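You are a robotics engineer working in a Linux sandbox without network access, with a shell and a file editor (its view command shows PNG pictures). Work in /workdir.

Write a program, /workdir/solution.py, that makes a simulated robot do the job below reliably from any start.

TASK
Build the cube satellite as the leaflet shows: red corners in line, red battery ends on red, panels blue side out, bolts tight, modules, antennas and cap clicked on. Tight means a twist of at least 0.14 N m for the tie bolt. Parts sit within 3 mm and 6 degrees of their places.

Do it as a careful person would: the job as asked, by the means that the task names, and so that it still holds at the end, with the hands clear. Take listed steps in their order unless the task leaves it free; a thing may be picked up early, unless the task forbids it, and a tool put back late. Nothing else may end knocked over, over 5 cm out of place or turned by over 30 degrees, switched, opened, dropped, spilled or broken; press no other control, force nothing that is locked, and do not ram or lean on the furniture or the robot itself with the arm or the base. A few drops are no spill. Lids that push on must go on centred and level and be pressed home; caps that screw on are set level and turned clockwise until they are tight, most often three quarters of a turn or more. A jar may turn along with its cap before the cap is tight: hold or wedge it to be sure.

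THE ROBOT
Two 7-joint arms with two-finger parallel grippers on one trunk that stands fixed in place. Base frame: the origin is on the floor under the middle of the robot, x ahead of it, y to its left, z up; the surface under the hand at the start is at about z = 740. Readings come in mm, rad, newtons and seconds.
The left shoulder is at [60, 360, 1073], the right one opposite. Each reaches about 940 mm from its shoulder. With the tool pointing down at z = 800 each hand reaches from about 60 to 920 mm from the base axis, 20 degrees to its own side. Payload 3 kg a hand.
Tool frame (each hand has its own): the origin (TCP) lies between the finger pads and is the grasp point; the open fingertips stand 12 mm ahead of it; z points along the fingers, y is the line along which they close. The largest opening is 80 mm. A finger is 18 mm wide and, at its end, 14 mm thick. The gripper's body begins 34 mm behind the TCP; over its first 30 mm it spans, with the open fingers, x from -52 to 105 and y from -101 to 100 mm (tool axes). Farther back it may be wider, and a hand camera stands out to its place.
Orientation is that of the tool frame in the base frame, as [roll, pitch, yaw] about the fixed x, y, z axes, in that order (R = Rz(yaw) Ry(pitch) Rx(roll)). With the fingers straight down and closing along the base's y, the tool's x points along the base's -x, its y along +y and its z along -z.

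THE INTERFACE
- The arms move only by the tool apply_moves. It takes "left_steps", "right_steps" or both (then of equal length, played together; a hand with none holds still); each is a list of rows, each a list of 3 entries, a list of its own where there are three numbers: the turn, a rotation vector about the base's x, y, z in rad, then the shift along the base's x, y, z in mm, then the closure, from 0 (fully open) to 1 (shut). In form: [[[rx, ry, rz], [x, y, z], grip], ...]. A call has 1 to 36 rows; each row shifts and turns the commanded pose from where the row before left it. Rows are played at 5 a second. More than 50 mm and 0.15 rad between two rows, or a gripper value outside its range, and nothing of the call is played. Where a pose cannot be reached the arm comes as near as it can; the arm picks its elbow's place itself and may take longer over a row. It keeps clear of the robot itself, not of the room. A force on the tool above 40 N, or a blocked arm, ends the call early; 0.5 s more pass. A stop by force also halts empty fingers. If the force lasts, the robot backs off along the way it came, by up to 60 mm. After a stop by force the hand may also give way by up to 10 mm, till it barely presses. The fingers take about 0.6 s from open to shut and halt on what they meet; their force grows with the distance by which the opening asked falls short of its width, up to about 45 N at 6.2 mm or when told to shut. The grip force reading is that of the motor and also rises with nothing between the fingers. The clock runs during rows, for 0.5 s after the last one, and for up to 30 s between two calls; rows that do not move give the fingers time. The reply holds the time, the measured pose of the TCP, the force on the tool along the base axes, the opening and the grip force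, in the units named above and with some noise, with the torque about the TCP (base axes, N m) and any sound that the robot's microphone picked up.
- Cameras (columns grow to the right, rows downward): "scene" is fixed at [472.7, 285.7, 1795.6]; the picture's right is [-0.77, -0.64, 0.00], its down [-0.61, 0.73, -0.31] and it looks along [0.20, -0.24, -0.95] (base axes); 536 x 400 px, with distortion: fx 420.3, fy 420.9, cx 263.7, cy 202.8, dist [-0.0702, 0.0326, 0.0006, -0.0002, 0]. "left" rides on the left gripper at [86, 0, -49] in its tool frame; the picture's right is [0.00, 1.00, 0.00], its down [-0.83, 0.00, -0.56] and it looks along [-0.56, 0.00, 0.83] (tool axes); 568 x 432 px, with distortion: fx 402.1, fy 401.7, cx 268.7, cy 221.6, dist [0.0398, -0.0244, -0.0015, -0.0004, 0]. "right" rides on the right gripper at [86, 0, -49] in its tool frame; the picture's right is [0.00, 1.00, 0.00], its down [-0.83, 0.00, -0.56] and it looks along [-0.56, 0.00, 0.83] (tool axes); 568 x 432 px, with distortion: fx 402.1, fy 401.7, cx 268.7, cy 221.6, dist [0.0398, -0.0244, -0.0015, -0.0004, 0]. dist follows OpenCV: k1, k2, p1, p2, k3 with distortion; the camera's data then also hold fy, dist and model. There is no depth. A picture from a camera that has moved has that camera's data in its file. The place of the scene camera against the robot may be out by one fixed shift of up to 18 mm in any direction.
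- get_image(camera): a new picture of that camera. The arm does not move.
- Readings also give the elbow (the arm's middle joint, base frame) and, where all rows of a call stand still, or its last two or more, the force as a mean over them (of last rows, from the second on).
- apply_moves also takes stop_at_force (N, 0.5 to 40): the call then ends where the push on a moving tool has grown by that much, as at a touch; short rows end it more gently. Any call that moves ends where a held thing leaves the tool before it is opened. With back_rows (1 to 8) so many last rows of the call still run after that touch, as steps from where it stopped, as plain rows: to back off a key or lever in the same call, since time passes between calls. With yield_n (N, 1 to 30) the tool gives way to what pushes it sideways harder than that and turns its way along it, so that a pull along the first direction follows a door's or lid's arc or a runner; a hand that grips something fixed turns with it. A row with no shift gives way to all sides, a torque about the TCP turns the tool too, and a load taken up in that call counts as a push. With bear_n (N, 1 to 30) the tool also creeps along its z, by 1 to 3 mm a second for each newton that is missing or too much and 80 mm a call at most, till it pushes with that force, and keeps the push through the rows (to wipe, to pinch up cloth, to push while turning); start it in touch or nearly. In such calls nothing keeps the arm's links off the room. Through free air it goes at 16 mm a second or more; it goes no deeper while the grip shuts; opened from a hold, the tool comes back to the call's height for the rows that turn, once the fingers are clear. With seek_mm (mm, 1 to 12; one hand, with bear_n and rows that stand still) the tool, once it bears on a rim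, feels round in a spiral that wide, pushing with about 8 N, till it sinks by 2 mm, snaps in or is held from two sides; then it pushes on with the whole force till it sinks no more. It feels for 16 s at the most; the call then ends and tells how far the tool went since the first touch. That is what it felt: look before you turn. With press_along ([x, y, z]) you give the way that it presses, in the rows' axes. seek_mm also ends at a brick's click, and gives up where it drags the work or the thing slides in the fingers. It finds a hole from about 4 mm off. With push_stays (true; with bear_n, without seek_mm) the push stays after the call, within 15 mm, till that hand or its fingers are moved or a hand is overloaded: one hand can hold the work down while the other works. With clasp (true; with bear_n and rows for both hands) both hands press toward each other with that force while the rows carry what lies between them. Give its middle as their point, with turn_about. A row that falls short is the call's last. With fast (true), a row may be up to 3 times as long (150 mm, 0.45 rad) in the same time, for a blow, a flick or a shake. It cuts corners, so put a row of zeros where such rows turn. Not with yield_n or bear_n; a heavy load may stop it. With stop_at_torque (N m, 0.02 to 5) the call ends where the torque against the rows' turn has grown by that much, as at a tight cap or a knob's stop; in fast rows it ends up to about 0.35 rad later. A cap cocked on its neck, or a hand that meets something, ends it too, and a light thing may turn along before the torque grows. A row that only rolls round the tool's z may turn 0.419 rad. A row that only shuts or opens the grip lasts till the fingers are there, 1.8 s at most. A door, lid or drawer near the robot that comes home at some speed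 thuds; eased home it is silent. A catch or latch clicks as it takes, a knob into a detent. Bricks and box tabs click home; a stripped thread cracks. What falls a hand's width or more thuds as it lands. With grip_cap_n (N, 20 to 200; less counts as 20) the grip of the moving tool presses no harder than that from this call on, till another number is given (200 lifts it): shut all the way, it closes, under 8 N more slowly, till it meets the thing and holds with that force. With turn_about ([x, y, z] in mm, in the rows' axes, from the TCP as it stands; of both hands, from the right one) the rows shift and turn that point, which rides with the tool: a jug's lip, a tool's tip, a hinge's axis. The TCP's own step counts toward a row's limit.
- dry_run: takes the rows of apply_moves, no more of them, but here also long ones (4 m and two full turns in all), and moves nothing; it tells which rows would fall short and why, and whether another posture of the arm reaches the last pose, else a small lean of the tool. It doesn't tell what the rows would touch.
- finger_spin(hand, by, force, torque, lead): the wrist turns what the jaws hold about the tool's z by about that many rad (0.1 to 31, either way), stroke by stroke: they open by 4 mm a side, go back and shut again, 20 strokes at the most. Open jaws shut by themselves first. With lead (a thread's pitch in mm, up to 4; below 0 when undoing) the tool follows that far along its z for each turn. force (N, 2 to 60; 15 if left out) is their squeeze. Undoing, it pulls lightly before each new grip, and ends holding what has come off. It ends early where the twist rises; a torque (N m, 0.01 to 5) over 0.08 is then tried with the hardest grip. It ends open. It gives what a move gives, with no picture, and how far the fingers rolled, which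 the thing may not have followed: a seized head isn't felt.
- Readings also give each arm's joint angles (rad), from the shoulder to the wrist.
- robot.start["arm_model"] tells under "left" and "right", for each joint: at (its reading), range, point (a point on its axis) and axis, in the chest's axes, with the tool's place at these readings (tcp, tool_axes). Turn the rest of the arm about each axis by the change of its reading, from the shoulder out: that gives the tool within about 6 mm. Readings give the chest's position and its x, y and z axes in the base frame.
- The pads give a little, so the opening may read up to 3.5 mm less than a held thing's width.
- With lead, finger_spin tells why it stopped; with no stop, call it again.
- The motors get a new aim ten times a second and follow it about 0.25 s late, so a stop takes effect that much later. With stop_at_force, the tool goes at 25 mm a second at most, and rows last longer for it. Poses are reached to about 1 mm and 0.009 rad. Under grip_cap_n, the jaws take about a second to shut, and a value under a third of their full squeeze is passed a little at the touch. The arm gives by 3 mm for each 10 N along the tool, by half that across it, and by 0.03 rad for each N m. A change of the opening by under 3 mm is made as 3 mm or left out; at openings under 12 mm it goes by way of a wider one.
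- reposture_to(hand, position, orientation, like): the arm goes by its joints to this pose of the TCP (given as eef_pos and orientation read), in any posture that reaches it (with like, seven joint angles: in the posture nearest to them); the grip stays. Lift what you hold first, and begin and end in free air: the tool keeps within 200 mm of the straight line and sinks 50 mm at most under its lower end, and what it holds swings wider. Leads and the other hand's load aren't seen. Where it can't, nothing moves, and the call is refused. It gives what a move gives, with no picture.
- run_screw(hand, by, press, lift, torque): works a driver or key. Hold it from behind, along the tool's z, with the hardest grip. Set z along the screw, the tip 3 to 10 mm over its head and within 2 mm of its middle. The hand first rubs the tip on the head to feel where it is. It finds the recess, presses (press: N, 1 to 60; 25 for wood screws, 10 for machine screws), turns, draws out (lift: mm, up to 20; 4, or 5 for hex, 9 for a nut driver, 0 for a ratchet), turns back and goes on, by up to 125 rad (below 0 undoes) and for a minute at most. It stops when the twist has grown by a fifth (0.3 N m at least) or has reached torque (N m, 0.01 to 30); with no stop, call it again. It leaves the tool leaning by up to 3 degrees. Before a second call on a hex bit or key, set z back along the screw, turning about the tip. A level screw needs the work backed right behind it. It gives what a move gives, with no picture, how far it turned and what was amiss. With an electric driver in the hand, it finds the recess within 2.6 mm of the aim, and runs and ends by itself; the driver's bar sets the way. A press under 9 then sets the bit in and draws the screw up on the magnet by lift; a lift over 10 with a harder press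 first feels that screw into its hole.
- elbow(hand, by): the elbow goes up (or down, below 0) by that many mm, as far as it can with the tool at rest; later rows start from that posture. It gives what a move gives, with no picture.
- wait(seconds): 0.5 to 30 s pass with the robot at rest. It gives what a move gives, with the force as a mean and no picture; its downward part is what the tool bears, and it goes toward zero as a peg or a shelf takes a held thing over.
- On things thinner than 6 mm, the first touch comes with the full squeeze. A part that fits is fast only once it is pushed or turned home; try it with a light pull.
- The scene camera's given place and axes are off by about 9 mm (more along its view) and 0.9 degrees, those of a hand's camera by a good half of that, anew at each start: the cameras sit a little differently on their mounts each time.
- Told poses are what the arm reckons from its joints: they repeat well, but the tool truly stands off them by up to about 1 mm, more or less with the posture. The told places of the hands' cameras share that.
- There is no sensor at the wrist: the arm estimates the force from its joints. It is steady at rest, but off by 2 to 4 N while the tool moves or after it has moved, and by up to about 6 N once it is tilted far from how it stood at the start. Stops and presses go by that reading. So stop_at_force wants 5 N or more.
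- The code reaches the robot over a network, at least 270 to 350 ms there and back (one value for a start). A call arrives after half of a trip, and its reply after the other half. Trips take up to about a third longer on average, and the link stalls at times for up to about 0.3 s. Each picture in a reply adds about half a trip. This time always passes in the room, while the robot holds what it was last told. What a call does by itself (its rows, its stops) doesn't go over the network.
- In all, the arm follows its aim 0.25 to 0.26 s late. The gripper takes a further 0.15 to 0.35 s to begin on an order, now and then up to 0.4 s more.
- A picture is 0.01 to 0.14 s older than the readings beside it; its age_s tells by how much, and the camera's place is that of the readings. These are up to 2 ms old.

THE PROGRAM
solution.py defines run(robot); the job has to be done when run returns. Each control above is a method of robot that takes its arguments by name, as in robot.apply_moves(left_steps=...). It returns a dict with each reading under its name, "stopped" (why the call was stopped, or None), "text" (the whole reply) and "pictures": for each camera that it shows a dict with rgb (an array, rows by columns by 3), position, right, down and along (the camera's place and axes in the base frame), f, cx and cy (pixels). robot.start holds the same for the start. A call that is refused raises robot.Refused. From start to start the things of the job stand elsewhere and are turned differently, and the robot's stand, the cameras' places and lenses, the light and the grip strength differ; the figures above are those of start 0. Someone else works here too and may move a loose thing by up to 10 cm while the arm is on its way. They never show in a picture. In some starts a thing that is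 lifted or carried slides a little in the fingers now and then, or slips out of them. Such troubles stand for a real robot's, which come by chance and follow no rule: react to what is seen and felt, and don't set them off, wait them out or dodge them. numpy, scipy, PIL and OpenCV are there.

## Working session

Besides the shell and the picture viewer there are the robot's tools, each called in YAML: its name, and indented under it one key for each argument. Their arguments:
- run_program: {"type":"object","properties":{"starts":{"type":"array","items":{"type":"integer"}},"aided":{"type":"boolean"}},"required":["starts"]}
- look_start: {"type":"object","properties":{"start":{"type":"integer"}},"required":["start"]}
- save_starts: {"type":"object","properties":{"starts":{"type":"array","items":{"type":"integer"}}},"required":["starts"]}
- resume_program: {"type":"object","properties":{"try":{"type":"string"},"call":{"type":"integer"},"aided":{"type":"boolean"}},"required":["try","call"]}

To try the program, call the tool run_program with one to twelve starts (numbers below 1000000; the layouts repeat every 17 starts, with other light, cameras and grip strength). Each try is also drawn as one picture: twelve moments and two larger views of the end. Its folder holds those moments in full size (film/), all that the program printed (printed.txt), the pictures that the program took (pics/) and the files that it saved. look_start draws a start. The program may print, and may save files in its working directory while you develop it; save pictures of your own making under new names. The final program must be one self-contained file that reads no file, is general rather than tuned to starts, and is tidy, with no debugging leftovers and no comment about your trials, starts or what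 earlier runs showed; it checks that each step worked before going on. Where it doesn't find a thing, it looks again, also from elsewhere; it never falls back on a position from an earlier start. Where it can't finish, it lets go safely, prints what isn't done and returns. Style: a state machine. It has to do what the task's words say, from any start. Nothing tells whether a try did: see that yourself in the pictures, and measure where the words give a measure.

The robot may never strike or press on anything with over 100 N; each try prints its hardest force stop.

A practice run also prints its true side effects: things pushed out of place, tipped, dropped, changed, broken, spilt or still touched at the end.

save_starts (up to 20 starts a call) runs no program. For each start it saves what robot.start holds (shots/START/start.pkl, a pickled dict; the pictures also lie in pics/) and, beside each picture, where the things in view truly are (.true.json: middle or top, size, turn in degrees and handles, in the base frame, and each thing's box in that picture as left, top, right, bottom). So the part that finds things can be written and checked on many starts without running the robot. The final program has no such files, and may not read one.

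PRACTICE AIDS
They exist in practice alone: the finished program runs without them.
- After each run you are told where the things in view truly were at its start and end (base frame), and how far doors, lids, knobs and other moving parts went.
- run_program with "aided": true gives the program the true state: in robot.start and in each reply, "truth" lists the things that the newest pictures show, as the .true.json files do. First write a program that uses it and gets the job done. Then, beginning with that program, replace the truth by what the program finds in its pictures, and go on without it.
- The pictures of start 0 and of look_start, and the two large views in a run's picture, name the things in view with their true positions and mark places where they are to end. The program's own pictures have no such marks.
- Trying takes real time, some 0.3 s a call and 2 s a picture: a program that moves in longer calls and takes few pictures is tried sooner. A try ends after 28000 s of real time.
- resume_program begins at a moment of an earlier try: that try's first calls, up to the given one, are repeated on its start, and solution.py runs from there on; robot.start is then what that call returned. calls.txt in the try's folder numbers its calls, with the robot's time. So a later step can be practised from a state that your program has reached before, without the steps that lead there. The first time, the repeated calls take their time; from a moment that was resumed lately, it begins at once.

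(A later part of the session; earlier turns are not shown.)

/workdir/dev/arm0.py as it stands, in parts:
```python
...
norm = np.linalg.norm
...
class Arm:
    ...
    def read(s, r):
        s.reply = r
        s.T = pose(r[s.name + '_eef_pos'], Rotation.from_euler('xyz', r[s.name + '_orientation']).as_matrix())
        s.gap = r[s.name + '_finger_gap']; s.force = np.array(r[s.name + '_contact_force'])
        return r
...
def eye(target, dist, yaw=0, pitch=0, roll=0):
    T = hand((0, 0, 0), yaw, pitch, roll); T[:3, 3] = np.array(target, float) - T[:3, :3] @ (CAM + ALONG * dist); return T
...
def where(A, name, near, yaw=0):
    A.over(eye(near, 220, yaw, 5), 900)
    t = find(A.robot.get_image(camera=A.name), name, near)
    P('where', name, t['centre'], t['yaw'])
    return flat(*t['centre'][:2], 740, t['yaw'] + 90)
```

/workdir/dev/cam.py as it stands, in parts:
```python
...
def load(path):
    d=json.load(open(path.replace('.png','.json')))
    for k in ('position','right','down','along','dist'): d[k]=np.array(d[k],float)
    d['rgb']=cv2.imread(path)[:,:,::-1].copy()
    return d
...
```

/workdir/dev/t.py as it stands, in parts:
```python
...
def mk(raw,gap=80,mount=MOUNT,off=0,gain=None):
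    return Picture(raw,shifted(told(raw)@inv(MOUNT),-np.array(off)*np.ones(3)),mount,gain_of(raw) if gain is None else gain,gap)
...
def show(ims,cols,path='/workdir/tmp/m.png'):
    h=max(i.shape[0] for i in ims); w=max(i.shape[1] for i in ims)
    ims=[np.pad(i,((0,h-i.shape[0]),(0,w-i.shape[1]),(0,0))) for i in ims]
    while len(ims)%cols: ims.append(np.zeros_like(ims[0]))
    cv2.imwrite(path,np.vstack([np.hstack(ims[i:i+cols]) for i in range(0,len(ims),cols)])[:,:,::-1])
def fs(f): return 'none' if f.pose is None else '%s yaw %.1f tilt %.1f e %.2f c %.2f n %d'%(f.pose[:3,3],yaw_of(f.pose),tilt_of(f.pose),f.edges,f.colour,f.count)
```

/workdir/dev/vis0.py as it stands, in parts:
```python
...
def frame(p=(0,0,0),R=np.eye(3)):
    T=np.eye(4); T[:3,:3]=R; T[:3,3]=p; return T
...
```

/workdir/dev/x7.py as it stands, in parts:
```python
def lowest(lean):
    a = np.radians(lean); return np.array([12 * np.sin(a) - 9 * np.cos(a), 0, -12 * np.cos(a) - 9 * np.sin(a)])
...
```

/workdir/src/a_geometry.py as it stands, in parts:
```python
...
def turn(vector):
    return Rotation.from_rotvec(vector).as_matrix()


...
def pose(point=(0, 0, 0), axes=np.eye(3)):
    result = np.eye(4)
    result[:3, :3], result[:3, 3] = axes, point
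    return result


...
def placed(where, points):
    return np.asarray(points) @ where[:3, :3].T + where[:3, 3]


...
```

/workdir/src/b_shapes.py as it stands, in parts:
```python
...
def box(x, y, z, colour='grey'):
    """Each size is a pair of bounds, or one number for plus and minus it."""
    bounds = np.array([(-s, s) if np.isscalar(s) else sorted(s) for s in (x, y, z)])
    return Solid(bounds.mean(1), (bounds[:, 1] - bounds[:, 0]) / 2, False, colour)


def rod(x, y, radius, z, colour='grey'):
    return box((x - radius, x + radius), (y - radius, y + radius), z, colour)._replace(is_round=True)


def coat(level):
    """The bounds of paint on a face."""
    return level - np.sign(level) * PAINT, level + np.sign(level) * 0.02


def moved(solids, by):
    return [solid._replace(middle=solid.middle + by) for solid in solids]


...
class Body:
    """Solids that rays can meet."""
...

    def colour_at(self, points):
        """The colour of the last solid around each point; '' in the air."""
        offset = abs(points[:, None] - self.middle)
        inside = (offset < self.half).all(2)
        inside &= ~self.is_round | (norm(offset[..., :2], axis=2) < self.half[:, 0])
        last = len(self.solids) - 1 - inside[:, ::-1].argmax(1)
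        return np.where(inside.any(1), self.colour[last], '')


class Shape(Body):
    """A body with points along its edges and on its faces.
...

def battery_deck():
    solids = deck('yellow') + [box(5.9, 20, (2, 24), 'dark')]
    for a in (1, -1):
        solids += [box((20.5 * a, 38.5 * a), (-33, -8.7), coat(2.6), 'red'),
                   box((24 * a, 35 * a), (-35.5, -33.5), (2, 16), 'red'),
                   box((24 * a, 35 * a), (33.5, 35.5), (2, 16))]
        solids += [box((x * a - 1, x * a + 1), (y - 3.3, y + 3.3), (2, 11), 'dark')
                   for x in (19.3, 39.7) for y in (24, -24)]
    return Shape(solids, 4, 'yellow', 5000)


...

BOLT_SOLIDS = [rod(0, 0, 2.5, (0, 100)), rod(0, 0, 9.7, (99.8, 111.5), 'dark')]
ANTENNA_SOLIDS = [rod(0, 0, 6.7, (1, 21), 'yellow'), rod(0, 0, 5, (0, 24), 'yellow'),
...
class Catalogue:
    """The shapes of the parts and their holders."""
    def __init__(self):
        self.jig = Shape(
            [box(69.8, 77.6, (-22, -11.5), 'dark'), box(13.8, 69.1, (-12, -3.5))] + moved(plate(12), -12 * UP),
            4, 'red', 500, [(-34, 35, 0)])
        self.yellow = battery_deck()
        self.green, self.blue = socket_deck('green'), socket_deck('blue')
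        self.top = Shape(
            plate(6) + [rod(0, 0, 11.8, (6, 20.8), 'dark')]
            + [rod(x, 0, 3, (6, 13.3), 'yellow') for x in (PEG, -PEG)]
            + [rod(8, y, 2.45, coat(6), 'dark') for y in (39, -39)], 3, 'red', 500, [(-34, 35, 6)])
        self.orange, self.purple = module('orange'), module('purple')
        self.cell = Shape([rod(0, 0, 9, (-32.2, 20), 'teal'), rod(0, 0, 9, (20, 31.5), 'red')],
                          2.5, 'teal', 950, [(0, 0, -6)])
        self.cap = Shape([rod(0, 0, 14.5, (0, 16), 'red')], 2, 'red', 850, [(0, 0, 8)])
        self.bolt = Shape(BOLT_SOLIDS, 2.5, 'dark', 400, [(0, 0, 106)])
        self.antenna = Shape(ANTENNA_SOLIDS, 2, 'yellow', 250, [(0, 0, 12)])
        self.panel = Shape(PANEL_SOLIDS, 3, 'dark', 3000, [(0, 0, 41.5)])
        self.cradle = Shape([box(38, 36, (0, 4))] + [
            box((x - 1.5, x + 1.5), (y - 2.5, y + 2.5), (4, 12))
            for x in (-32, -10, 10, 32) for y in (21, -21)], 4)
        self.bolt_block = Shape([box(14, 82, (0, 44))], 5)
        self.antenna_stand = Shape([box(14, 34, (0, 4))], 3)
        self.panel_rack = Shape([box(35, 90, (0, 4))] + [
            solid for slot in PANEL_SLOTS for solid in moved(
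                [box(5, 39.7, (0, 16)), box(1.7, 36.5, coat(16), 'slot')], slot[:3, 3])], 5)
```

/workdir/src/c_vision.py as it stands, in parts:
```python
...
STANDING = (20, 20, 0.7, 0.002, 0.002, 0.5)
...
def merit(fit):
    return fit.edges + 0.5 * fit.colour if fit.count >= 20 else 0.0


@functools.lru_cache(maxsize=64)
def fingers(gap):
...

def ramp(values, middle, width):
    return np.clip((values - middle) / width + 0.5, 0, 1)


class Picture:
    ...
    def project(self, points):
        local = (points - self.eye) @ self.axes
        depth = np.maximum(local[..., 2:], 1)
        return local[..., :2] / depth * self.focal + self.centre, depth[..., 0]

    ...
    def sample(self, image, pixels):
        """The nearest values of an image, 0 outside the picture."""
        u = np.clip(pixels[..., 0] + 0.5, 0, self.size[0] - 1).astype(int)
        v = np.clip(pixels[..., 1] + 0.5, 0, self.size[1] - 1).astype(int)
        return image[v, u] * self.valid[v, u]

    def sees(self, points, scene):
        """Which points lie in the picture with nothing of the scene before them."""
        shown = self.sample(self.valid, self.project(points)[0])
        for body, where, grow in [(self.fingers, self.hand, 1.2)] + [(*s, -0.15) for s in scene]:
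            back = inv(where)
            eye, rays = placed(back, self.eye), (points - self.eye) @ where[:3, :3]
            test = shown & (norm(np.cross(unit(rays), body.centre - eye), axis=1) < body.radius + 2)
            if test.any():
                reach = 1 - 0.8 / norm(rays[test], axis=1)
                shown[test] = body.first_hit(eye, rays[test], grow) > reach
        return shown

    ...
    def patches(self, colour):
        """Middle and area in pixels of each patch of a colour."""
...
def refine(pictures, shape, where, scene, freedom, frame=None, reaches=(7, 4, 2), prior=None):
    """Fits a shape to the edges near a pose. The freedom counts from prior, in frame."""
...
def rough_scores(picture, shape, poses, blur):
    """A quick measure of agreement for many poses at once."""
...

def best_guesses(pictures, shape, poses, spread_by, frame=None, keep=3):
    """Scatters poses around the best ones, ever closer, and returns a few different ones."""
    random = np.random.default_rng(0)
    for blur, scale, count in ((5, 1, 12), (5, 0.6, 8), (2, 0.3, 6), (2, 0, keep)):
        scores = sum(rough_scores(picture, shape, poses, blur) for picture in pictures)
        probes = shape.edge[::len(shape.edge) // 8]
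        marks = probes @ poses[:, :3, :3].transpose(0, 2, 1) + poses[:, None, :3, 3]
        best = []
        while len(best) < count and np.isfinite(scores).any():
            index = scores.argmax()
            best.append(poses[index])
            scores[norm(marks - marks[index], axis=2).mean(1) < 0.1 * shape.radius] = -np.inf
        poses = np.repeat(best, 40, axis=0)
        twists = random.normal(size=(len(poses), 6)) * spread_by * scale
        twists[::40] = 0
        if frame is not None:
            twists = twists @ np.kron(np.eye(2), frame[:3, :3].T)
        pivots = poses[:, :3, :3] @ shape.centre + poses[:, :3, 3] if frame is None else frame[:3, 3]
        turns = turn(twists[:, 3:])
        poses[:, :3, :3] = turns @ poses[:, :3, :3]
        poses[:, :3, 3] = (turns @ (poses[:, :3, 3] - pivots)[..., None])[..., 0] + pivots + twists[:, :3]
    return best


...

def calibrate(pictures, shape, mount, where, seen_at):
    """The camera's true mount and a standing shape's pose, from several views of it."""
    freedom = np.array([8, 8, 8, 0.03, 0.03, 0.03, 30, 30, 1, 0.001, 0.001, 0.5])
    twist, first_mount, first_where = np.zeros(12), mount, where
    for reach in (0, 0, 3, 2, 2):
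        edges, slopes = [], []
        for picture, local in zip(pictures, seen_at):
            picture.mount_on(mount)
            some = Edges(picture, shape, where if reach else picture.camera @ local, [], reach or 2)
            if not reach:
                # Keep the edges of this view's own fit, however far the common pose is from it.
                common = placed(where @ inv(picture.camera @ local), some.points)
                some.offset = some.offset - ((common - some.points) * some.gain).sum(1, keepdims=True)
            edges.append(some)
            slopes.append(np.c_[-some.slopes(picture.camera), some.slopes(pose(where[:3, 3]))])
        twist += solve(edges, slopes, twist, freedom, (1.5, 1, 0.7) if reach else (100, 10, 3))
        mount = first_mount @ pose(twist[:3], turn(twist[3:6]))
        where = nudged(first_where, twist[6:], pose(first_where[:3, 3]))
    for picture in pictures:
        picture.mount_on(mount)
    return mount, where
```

View /workdir/tmp/m.png

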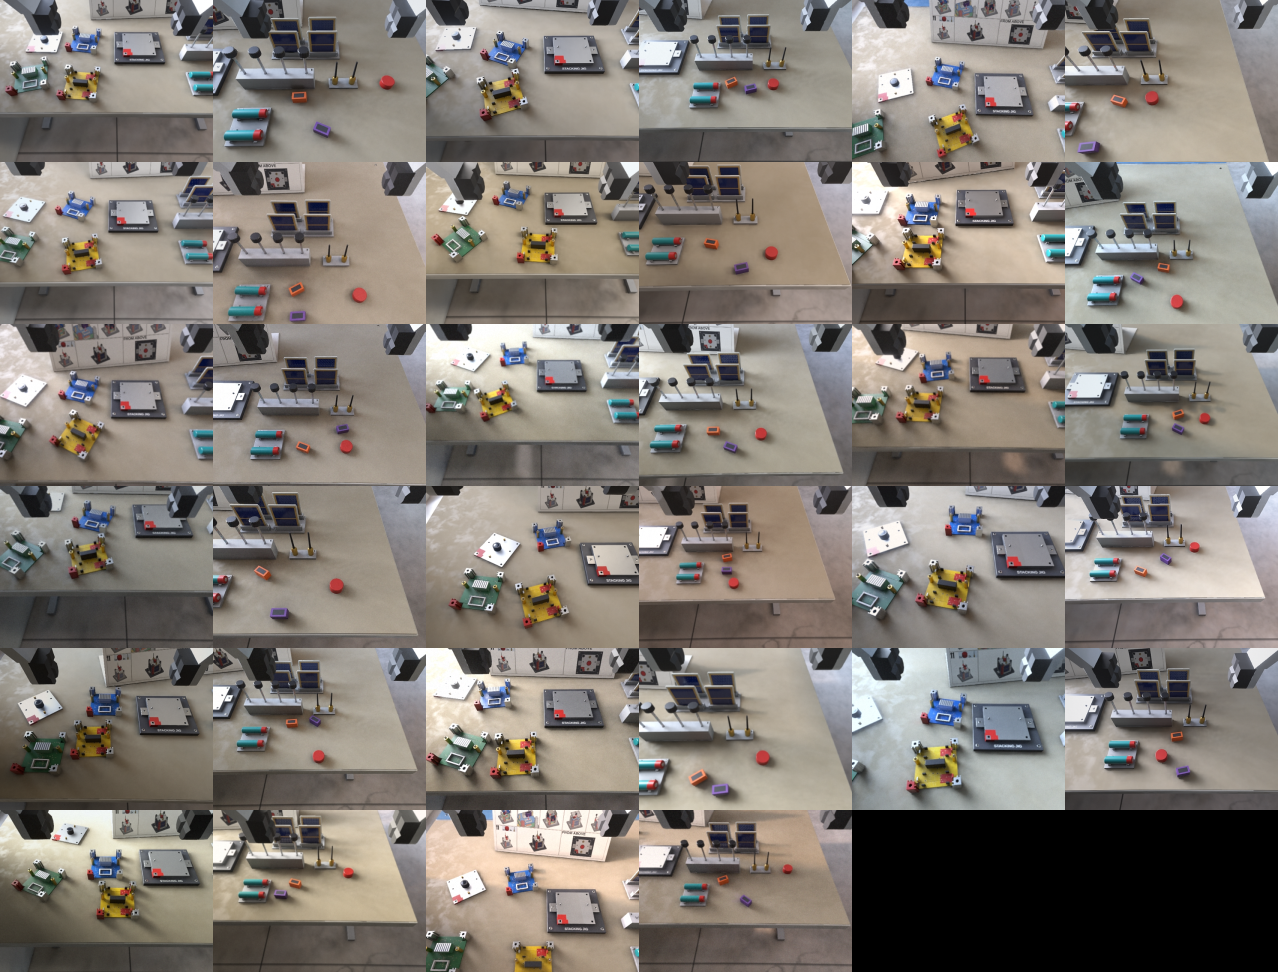

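```bash
cd /workdir; python3 - <<'E'
import re
s=open('src/c_vision.py').read()
a=s.index('@functools.lru_cache(maxsize=64)'); b=s.index('def ramp(')
s=s[:a]+'''@functools.lru_cache(maxsize=None)
def fingers(gap):
    """Both fingers at this opening, in the tool's frame."""
    steps = ((14, (0, 12)), (17, (-8, 0)), (21, (-18, -8)), (26, (-34, -18)))
    return Body([box(8.75, (side * gap / 2, side * (gap / 2 + thickness)), z)
                 for side in (1, -1) for thickness, z in steps])


'''+s[b:]
s=s.replace("[(self.fingers, self.hand, 1.2)]","[(self.fingers, self.hand, 2)]").replace("body.radius + 2)","body.radius + 4)")
a=s.index('def best_guesses('); b=s.index('def calibrate(')
s=s[:a]+'''def scattered(poses, shape, spread_by, frame, random):
    """Each pose and many at random around it, spread along and about the frame's axes."""
    poses = np.repeat(poses, 40, axis=0)
    twists = random.normal(size=(len(poses), 6)) * spread_by
    twists[::40] = 0
    if frame is None:
        pivots = poses[:, :3, :3] @ shape.centre + poses[:, :3, 3]
    else:
        twists, pivots = twists @ np.kron(np.eye(2), frame[:3, :3].T), frame[:3, 3]
    turns = turn(twists[:, 3:])
    poses[:, :3, :3] = turns @ poses[:, :3, :3]
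    poses[:, :3, 3] = (turns @ (poses[:, :3, 3] - pivots)[..., None])[..., 0] + pivots + twists[:, :3]
    return poses


def best_guesses(pictures, shape, poses, spread_by, frame=None):
    """Scatters poses around the best ones, ever closer, and returns a few different ones."""
    random = np.random.default_rng(0)
    probes = shape.edge[::len(shape.edge) // 8]
    for blur, count, scale in ((5, 12, 1), (5, 8, 0.6), (2, 8, 0.35), (2, 6, 0.2), (1, 3, 0)):
        scores = sum(rough_scores(picture, shape, poses, blur) for picture in pictures)
        marks = probes @ poses[:, :3, :3].transpose(0, 2, 1) + poses[:, None, :3, 3]
        best = []
        while len(best) < count and np.isfinite(scores).any():
            index = scores.argmax()
            best.append(poses[index])
            scores[norm(marks - marks[index], axis=2).mean(1) < 0.02 * blur * shape.radius + 1] = -np.inf
        poses = scattered(best, shape, np.multiply(spread_by, scale), frame, random)
    return best


def track(pictures, shape, where, scene, freedom, frame=None):
    """The best fit of a shape that is known to be near a pose."""
    spread_by = np.minimum(freedom, (4, 4, 4, 0.12, 0.12, 0.08))
    guesses = [where] + best_guesses(pictures, shape, np.array([where] * 6), spread_by, frame)
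    return max((refine(pictures, shape, guess, scene, freedom, frame, (4, 2, 2), where)
                for guess in guesses), key=merit)


def search(pictures, shape, rests, scene, freedom=STANDING, levels=(TABLE,)):
    """Fits of a shape to each fitting patch of its key colour, the best first.

    rests are the poses in which it may lie on one of the levels, but for place and yaw.
    """
    fits, tried = [], []
    spread_by = np.minimum(freedom, [0.07 * shape.radius + 1.5] * 2 + [3, 0.15, 0.15, 0.09])
    yaws = np.array([at(yaw=yaw) for yaw in range(0, 360, 10)])
    for picture in pictures:
        for pixel, area in picture.patches(shape.key):
            ray, poses = picture.ray(pixel), []
            for rest, anchor, level in itertools.product(rests, shape.anchors, levels):
                depth = (level + placed(rest, anchor)[2] - picture.eye[2]) / min(ray[2], -1e-3)
                if 40 < depth < 700 and 0.2 < area * depth ** 2 / picture.focal.prod() / shape.area < 3:
                    spot = picture.eye + depth * ray
                    turned = yaws @ rest
                    turned[:, :3, 3] = spot - turned[:, :3, :3] @ anchor
                    poses.extend(turned)
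            if not poses or any(norm(spot - other) < 8 for other in tried):
                continue
            tried.append(spot)
            fit = max((refine(pictures, shape, guess, scene, freedom)
                       for guess in best_guesses(pictures, shape, np.array(poses), spread_by)), key=merit)
            if fit.edges > 0.35:
                fits.append(max(fit, track(pictures, shape, fit.pose, scene, freedom), key=merit))
    return sorted(fits, key=merit, reverse=True)


'''+s[b:]
open('src/c_vision.py','w').write(s)

s=open('src/b_shapes.py').read()
s=s.replace('''    def colour_at(self, points):''','''    def lowest(self, where):
        """The height of the body's lowest point at a pose."""
        rise = abs(where[2, :3])
        round_drop = self.half[:, 2] * rise[2] + self.half[:, 0] * norm(rise[:2])
        return (placed(where, self.middle)[:, 2] - np.where(self.is_round, round_drop, self.half @ rise)).min()

    def colour_at(self, points):''')
s=s.replace('''BOLT_SOLIDS = [rod(0, 0, 2.5, (0, 100)),''','''BOLT_SOLIDS = [rod(0, 0, 2.5, (0, 100)),''')
s=s.replace("[box(5, 39.7, (0, 16)), box(1.7, 36.5, coat(16), 'slot')]","[box(5.3, 40, (0, 16)), box(1.5, 36.5, coat(16), 'slot')]")
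s=s.replace('''def battery_deck():''','''def filled(holder, part, slots, area):
    """The shape of a holder with a part in each slot."""
    points = [slot[:3, 3] for slot in slots]
    solids = holder.solids + [solid for point in points for solid in moved(part.solids, point)]
    return Shape(solids, 4, part.key, area, points + part.anchors[0])


def battery_deck():''')
open('src/b_shapes.py','w').write(s)
E
cat > dev/t1.py <<'E'
exec(open('/workdir/dev/t.py').read())
C=Catalogue()
for s in range(17):
    st=pickle.load(open(f'/workdir/shots/{s}/start.pkl','rb'))
    p=mk(st['pictures']['left']); t=time.time()
    f=search([p],C.jig,[at(z=22)],[],(20,20,6,.015,.015,.5),(732,740,748))
    print(s,'%.1fs'%(time.time()-t),fs(f[0]) if f else None,'| 2nd',[(round(merit(g),2),g.count) for g in f[1:3]])
E
python3 dev/t1.py
```

```text
0 0.9s [779.63  95.41 752.77] yaw -0.6 tilt 0.9 e 0.93 c 0.60 n 456 | 2nd [(np.float64(0.68), 291), (np.float64(0.56), 444)]
1 0.5s [773.57 103.88 759.28] yaw -0.3 tilt 0.4 e 0.96 c 0.70 n 454 | 2nd [(np.float64(0.62), 252)]
2 0.8s [765.56  91.74 759.81] yaw -1.3 tilt 1.1 e 0.92 c 0.82 n 456 | 2nd [(np.float64(0.64), 395), (np.float64(0.6), 397)]
3 0.7s [776.11 103.93 768.24] yaw -0.3 tilt 0.4 e 0.94 c 0.70 n 420 | 2nd [(np.float64(0.63), 251), (np.float64(0.59), 281)]
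4 0.8s [765.91  95.31 754.75] yaw -0.3 tilt 0.6 e 0.96 c 0.70 n 456 | 2nd [(np.float64(0.73), 208), (np.float64(0.64), 132)]
5 0.6s [780.03  96.88 762.29] yaw -0.2 tilt 0.9 e 0.97 c 0.63 n 418 | 2nd [(np.float64(0.71), 232), (np.float64(0.51), 192)]
6 0.9s [769.93  91.58 758.42] yaw -1.0 tilt 1.2 e 0.89 c 0.76 n 420 | 2nd [(np.float64(0.6), 377), (np.float64(0.6), 397)]
7 0.7s [775.82 102.01 766.88] yaw -0.2 tilt 0.8 e 0.88 c 0.65 n 421 | 2nd [(np.float64(0.51), 207), (np.float64(0.46), 283)]
8 0.4s [770.68  95.8  758.85] yaw -0.9 tilt 0.9 e 0.91 c 0.67 n 456 | 2nd []
9 0.5s [773.3   99.45 755.11] yaw -0.4 tilt 0.6 e 0.91 c 0.58 n 372 | 2nd [(np.float64(0.56), 397)]
10 1.0s [769.25 100.54 776.14] yaw -0.3 tilt 1.1 e 0.96 c 0.70 n 397 | 2nd [(np.float64(0.78), 66), (np.float64(0.7), 225)]
11 0.5s [773.94  90.83 764.92] yaw -0.4 tilt 1.1 e 0.92 c 0.80 n 444 | 2nd [(np.float64(0.52), 110)]
12 1.1s [772.76  94.95 749.05] yaw -1.1 tilt 0.7 e 0.96 c 0.64 n 454 | 2nd [(np.float64(0.73), 441), (np.float64(0.64), 441)]
13 1.3s [774.11  87.96 759.04] yaw -0.4 tilt 0.8 e 0.97 c 0.77 n 456 | 2nd [(np.float64(0.84), 240), (np.float64(0.7), 412)]
14 0.7s [771.54 100.53 754.31] yaw -0.6 tilt 0.8 e 0.93 c 0.81 n 454 | 2nd [(np.float64(0.63), 416), (np.float64(0.53), 454)]
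15 0.9s [770.24  95.7  759.79] yaw -0.5 tilt 0.8 e 0.94 c 0.61 n 454 | 2nd [(np.float64(0.7), 232), (np.float64(0.61), 380)]
16 0.9s [777.81  91.95 755.47] yaw -1.0 tilt 1.4 e 0.95 c 0.85 n 456 | 2nd [(np.float64(0.65), 413), (np.float64(0.64), 413)]
```

```bash
cd /workdir; cat > dev/t2.py <<'E'
exec(open('/workdir/dev/t.py').read())
C=Catalogue()
K=dict(bolts=filled(C.bolt_block,C.bolt,BOLT_SLOTS,400),ants=filled(C.antenna_stand,C.antenna,ANTENNA_SLOTS,250),rack=filled(C.panel_rack,C.panel,PANEL_SLOTS,4000))
FR=(20,20,6,.015,.015,.5); LV=(732,740,748)
for s in range(int(sys.argv[1]),17,2):
    st=pickle.load(open(f'/workdir/shots/{s}/start.pkl','rb'))
    L,R=mk(st['pictures']['left']),mk(st['pictures']['right']); out=str(s); t=time.time()
    for n,p,sh,rest in [(n,L,getattr(C,n),at()) for n in('yellow','green','blue','top')]+[(n,R,getattr(C,n),at()) for n in('orange','purple','cap')]+[('cell',R,C.cell,at(z=15,roll=90))]+[(n,R,K[n],at()) for n in K]:
        f=search([p],sh,[rest],[],FR,LV)
        out+=' |%s '%n[:3]+(' '.join(['%d,%d %.2f/%.2f'%(*f[0].pose[:2,3],f[0].edges,f[0].colour)]+['(%.2f)'%merit(g) for g in f[1:] if norm(g.pose[:3,3]-f[0].pose[:3,3])>15][:1]) if f else '-')
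    print(out,'%.0fs'%(time.time()-t),flush=True)
E
export OMP_NUM_THREADS=1 OPENBLAS_NUM_THREADS=1; (python3 dev/t2.py 0 > tmp/o0 & python3 dev/t2.py 1 > tmp/o1; wait); cat tmp/o0 tmp/o1 | sort -n
```

```text
0 |yel 631,269 0.81/0.78 |gre - |blu 801,276 0.88/0.59 |top 772,97 0.73/0.36 (0.87) |ora 686,-168 1.00/0.96 |pur 615,-218 0.95/0.56 |cap 724,-368 1.00/1.00 (0.96) |cel 649,-71 0.98/0.95 (1.40) |bol 728,-117 0.94/0.74 (0.81) |ant 728,-268 0.91/0.88 (0.80) |rac 841,-172 0.84/0.96 (0.75) 5s
1 |yel 637,284 0.88/0.80 |gre - |blu 781,292 0.90/0.83 |top 648,301 0.58/0.71 (0.92) |ora 666,-132 0.96/0.53 |pur 646,-186 0.97/0.55 |cap 658,-249 1.00/0.99 (0.80) |cel 655,-63 0.94/0.93 (1.37) |bol 731,-110 0.98/0.79 (1.17) |ant 731,-261 0.89/0.85 (0.80) |rac 845,-165 0.83/0.96 5s
2 |yel 653,232 0.86/0.94 |gre 639,457 0.88/0.56 |blu 832,261 0.88/0.80 |top 762,94 0.69/0.39 (0.80) |ora 671,-190 0.98/0.44 |pur 572,-152 1.00/0.48 |cap 675,-266 1.00/0.98 (0.85) |cel 656,-68 0.99/0.72 |bol 733,-160 0.68/0.71 (0.94) |ant 733,-265 0.92/0.84 (0.92) |rac 845,-172 0.86/0.93 (0.99) 4s
3 |yel 624,255 0.86/0.92 |gre 647,453 0.89/0.36 |blu 811,294 0.84/0.57 (1.04) |top 1103,-109 0.77/0.29 (0.88) |ora 652,-167 1.00/0.98 |pur 597,-176 0.95/0.89 |cap 638,-309 1.00/0.98 (0.82) |cel 651,-62 0.94/0.93 (1.40) |bol 728,-111 0.96/0.87 (1.06) |ant 729,-262 0.95/0.84 (0.80) |rac 843,-166 0.87/0.99 (0.70) 6s
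4 |yel 616,194 0.89/0.92 |gre 644,396 0.46/0.23 |blu 821,282 0.90/0.72 |top 764,95 0.76/0.37 (0.90) |ora 647,-176 0.99/0.93 |pur 576,-257 1.00/0.86 (0.94) |cap 613,-328 1.00/0.99 (0.85) |cel 609,-65 0.96/0.93 (1.41) |bol 728,-112 0.97/0.83 (1.18) |ant 730,-263 0.87/0.90 (0.80) |rac 841,-168 0.85/0.98 5s
5 |yel 631,251 0.84/0.82 |gre - |blu 758,272 0.87/0.76 |top 777,97 0.74/0.37 (0.86) |ora 680,-220 0.92/0.92 |pur 652,-151 0.98/0.51 |cap 593,-257 0.84/1.00 (0.80) |cel 648,-72 0.95/0.90 (1.37) |bol 726,-120 0.95/0.83 (0.79) |ant 725,-270 0.90/0.86 (0.81) |rac 837,-176 0.81/1.00 (0.71) 5s
6 |yel 647,255 0.76/0.86 |gre 632,439 0.38/0.05 |blu 802,267 0.79/0.58 (0.63) |top 766,93 0.67/0.39 (0.79) |ora 624,-159 0.98/0.87 |pur 673,-260 0.99/0.73 |cap 624,-266 1.00/0.99 (0.87) |cel 659,-66 0.97/0.96 (1.41) |bol 736,-113 0.96/0.88 (1.06) |ant 734,-264 0.92/0.90 (0.90) |rac 849,-169 0.87/1.00 (0.79) 6s
7 |yel 663,301 0.83/0.78 |gre 672,434 0.84/0.47 |blu 873,265 0.76/0.48 (0.85) |top 670,310 0.48/0.74 (0.82) |ora 646,-179 0.99/0.63 |pur 604,-229 0.95/0.61 |cap 636,-306 0.95/0.97 (0.85) |cel 655,-59 0.96/0.92 (1.37) |bol 731,-110 0.94/0.78 (0.95) |ant 733,-261 0.90/0.88 (0.79) |rac 845,-165 0.79/0.93 6s
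8 |yel 649,301 0.76/0.80 |gre - |blu 788,278 0.82/0.57 |top 761,99 0.69/0.33 (0.81) |ora 662,-198 0.92/0.77 |pur 617,-198 0.97/0.73 |cap 646,-276 0.98/0.97 (0.81) |cel 652,-70 0.95/0.92 (1.35) |bol 726,-118 0.93/0.94 (1.06) |ant 727,-270 0.91/0.82 (0.72) |rac 839,-174 0.80/0.99 5s
9 |yel 633,302 0.82/0.80 |gre - |blu 778,295 0.82/0.55 |top 636,312 0.45/0.77 (0.74) |ora 672,-177 0.99/0.41 |pur 578,-233 0.99/0.37 |cap 637,-348 0.98/1.00 (0.89) |cel 654,-67 0.99/0.75 |bol 732,-160 0.66/0.75 (0.96) |ant 731,-266 0.90/0.93 (1.12) |rac 843,-173 0.87/0.98 (0.85) 4s
10 |yel 655,301 0.87/0.92 |gre 691,452 0.48/0.39 |blu 871,267 0.90/0.84 |top 1253,253 0.67/0.48 (0.89) |ora 687,-178 1.00/0.59 |pur 637,-182 0.99/0.28 |cap 589,-207 0.99/0.96 (0.93) |cel 611,-67 0.98/0.87 (1.34) |bol 731,-113 0.95/0.78 (1.12) |ant 733,-264 0.91/0.78 (0.71) |rac 842,-168 0.82/0.99 5s
11 |yel 678,280 0.82/0.92 |gre - |blu 885,242 0.89/0.91 |top 695,284 0.56/0.68 (0.81) |ora 619,-168 0.98/0.38 |pur 662,-236 0.99/0.56 |cap 708,-325 1.00/0.99 (0.82) |cel 651,-67 0.98/0.82 (1.32) |bol 735,-154 0.70/0.93 (0.94) |ant 735,-262 0.89/0.92 (0.79) |rac 843,-166 0.87/0.94 (1.08) 5s
12 |yel 683,299 0.90/0.93 |gre 645,418 0.91/0.88 |blu 816,272 0.91/0.92 |top 690,304 0.60/0.70 (0.90) |ora 684,-169 0.98/0.62 |pur 692,-237 0.95/0.72 |cap 579,-251 0.97/0.95 (0.80) |cel 658,-68 0.96/0.88 (1.30) |bol 735,-114 0.97/0.93 (0.94) |ant 738,-265 0.89/0.91 (0.76) |rac 848,-170 0.77/0.87 (0.97) 4s
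13 |yel 622,235 0.88/0.87 |gre - |blu 820,317 0.75/0.39 |top 769,90 0.74/0.41 (0.91) |ora 622,-183 0.96/0.39 |pur 599,-231 0.92/0.55 |cap 667,-318 0.94/0.99 (0.69) |cel 657,-58 0.92/0.68 (1.26) |bol 732,-155 0.69/0.74 (0.81) |ant 731,-263 0.86/0.86 (0.79) |rac 843,-168 0.71/0.99 (0.67) 5s
14 |yel 666,260 0.84/0.86 |gre - |blu 819,251 0.83/0.82 |top 767,103 0.65/0.38 (0.82) |ora 681,-207 0.98/0.88 |pur 587,-221 0.97/0.49 |cap 628,-167 0.95/0.99 (0.86) |cel 615,-66 0.95/0.91 (1.36) |bol 736,-155 0.71/0.92 (0.87) |ant 735,-260 0.93/0.90 (0.85) |rac 851,-165 0.91/0.95 (0.75) 5s
15 |yel 645,250 0.90/0.92 |gre 710,465 0.79/0.37 |blu 771,284 0.90/0.89 |top 931,416 0.91/0.40 (0.89) |ora 656,-184 0.97/0.45 |pur 616,-150 0.98/0.24 |cap 698,-343 1.00/0.96 (0.85) |cel 656,-75 0.97/0.74 (1.32) |bol 734,-121 0.92/0.75 (1.06) |ant 734,-272 0.84/0.59 (0.69) |rac 842,-178 0.71/0.72 5s
16 |yel 628,208 0.85/0.94 |gre 655,431 0.90/0.72 |blu 886,255 0.93/0.88 |top 864,434 0.95/0.49 (0.88) |ora 684,-152 0.96/0.67 |pur 612,-225 0.95/0.58 (0.90) |cap 735,-364 0.91/0.97 (0.89) |cel 617,-71 0.95/0.88 (1.37) |bol 734,-120 0.88/0.91 (1.12) |ant 733,-271 0.86/0.64 (0.82) |rac 846,-177 0.77/0.88 (0.80) 5s
```

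```bash
cd /workdir; cat > dev/t3.py <<'E'
exec(open('/workdir/dev/t.py').read())
C=Catalogue(); ims=[]
for s in (0,1,2,3,4,6,7,8,10,11,12,14):
    st=pickle.load(open(f'/workdir/shots/{s}/start.pkl','rb'))
    L=mk(st['pictures']['left'])
    d=json.load(open(f'/workdir/shots/{s}/pics/000_scene.true.json')); t=[t for t in (d if isinstance(d,list) else d['things']) if 'top' in t['name']][0]
    f=track([L],C.top,at(*t['centre'][:2],740,t['yaw']+90),[],(20,20,6,.015,.015,.5))
    pts=placed(f.pose,C.top.face[C.top.face_colour=='red']); px=L.project(pts)[0]; h,sa,v=[L.sample(m,px) for m in L.hsv]
    print(s,fs(f),'hue %.0f sat %.2f v %.2f'%(np.median((h+180)%360-180),np.median(sa),np.median(v)),[round(float(merit(refine([L],C.top,f.pose@at(yaw=a),[],STANDING))),2) for a in (0,90,180,270)])
    u,v=L.project(f.pose[:3,3])[0].astype(int); im=np.pad(st['pictures']['left']['rgb'],((70,70),(70,70),(0,0)))[v+10:v+130,u:u+140][::-1,::-1]
    ims.append(cv2.resize(im,None,fx=2,fy=2,interpolation=cv2.INTER_CUBIC))
show(ims,4)
E
python3 dev/t3.py
```

```text
0 [800.09 409.33 738.52] yaw -1.5 tilt 0.2 e 0.91 c 0.05 n 331 hue -24 sat 0.13 v 2.05 [0.93, 0.78, 0.83, 0.81]
1 [835.8  450.4  741.28] yaw 3.0 tilt 0.2 e 0.87 c 0.11 n 262 hue -3 sat 0.03 v 1.71 [0.92, 0.82, 0.95, 0.86]
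2 [796.38 419.33 741.46] yaw 16.6 tilt 0.3 e 0.93 c 0.14 n 389 hue -16 sat 0.29 v 1.45 [1.0, 0.86, 0.89, 0.83]
3 [802.88 470.86 750.54] yaw -15.6 tilt 0.3 e 0.92 c 0.07 n 384 hue -44 sat 0.08 v 1.58 [0.96, 0.84, 0.87, 0.84]
4 [791.19 455.34 733.7 ] yaw -12.4 tilt 0.4 e 0.86 c 0.14 n 307 hue -23 sat 0.18 v 1.77 [0.93, 0.74, 0.78, 0.82]
6 [799.78 446.8  743.11] yaw -23.1 tilt 0.1 e 0.76 c 0.01 n 382 hue -61 sat 0.07 v 1.81 [0.76, 0.67, 0.72, 0.66]
7 [851.44 424.13 749.46] yaw -22.7 tilt 0.4 e 0.85 c 0.03 n 265 hue -7 sat 0.19 v 1.99 [0.87, 0.76, 0.78, 0.81]
8 [839.63 412.33 745.41] yaw -19.9 tilt 0.3 e 0.85 c 0.00 n 249 hue -30 sat 0.08 v 2.09 [0.84, 0.72, 0.76, 0.77]
10 [820.21 430.05 753.36] yaw -27.2 tilt 0.4 e 0.94 c 0.20 n 390 hue -20 sat 0.30 v 1.47 [1.04, 0.88, 0.93, 0.88]
11 [826.37 458.89 745.71] yaw 26.5 tilt 0.4 e 0.87 c 0.05 n 382 hue -13 sat 0.11 v 1.73 [0.9, 0.77, 0.83, 0.77]
12 [802.09 468.21 733.21] yaw 37.1 tilt 0.3 e 0.96 c 0.24 n 361 hue -24 sat 0.30 v 1.54 [1.08, 0.88, 0.94, 0.87]
14 [799.17 480.74 739.2 ] yaw 35.4 tilt 0.3 e 0.78 c 0.07 n 212 hue 0 sat 0.00 v 0.00 [0.82, 0.69, 0.71, 0.73]
```

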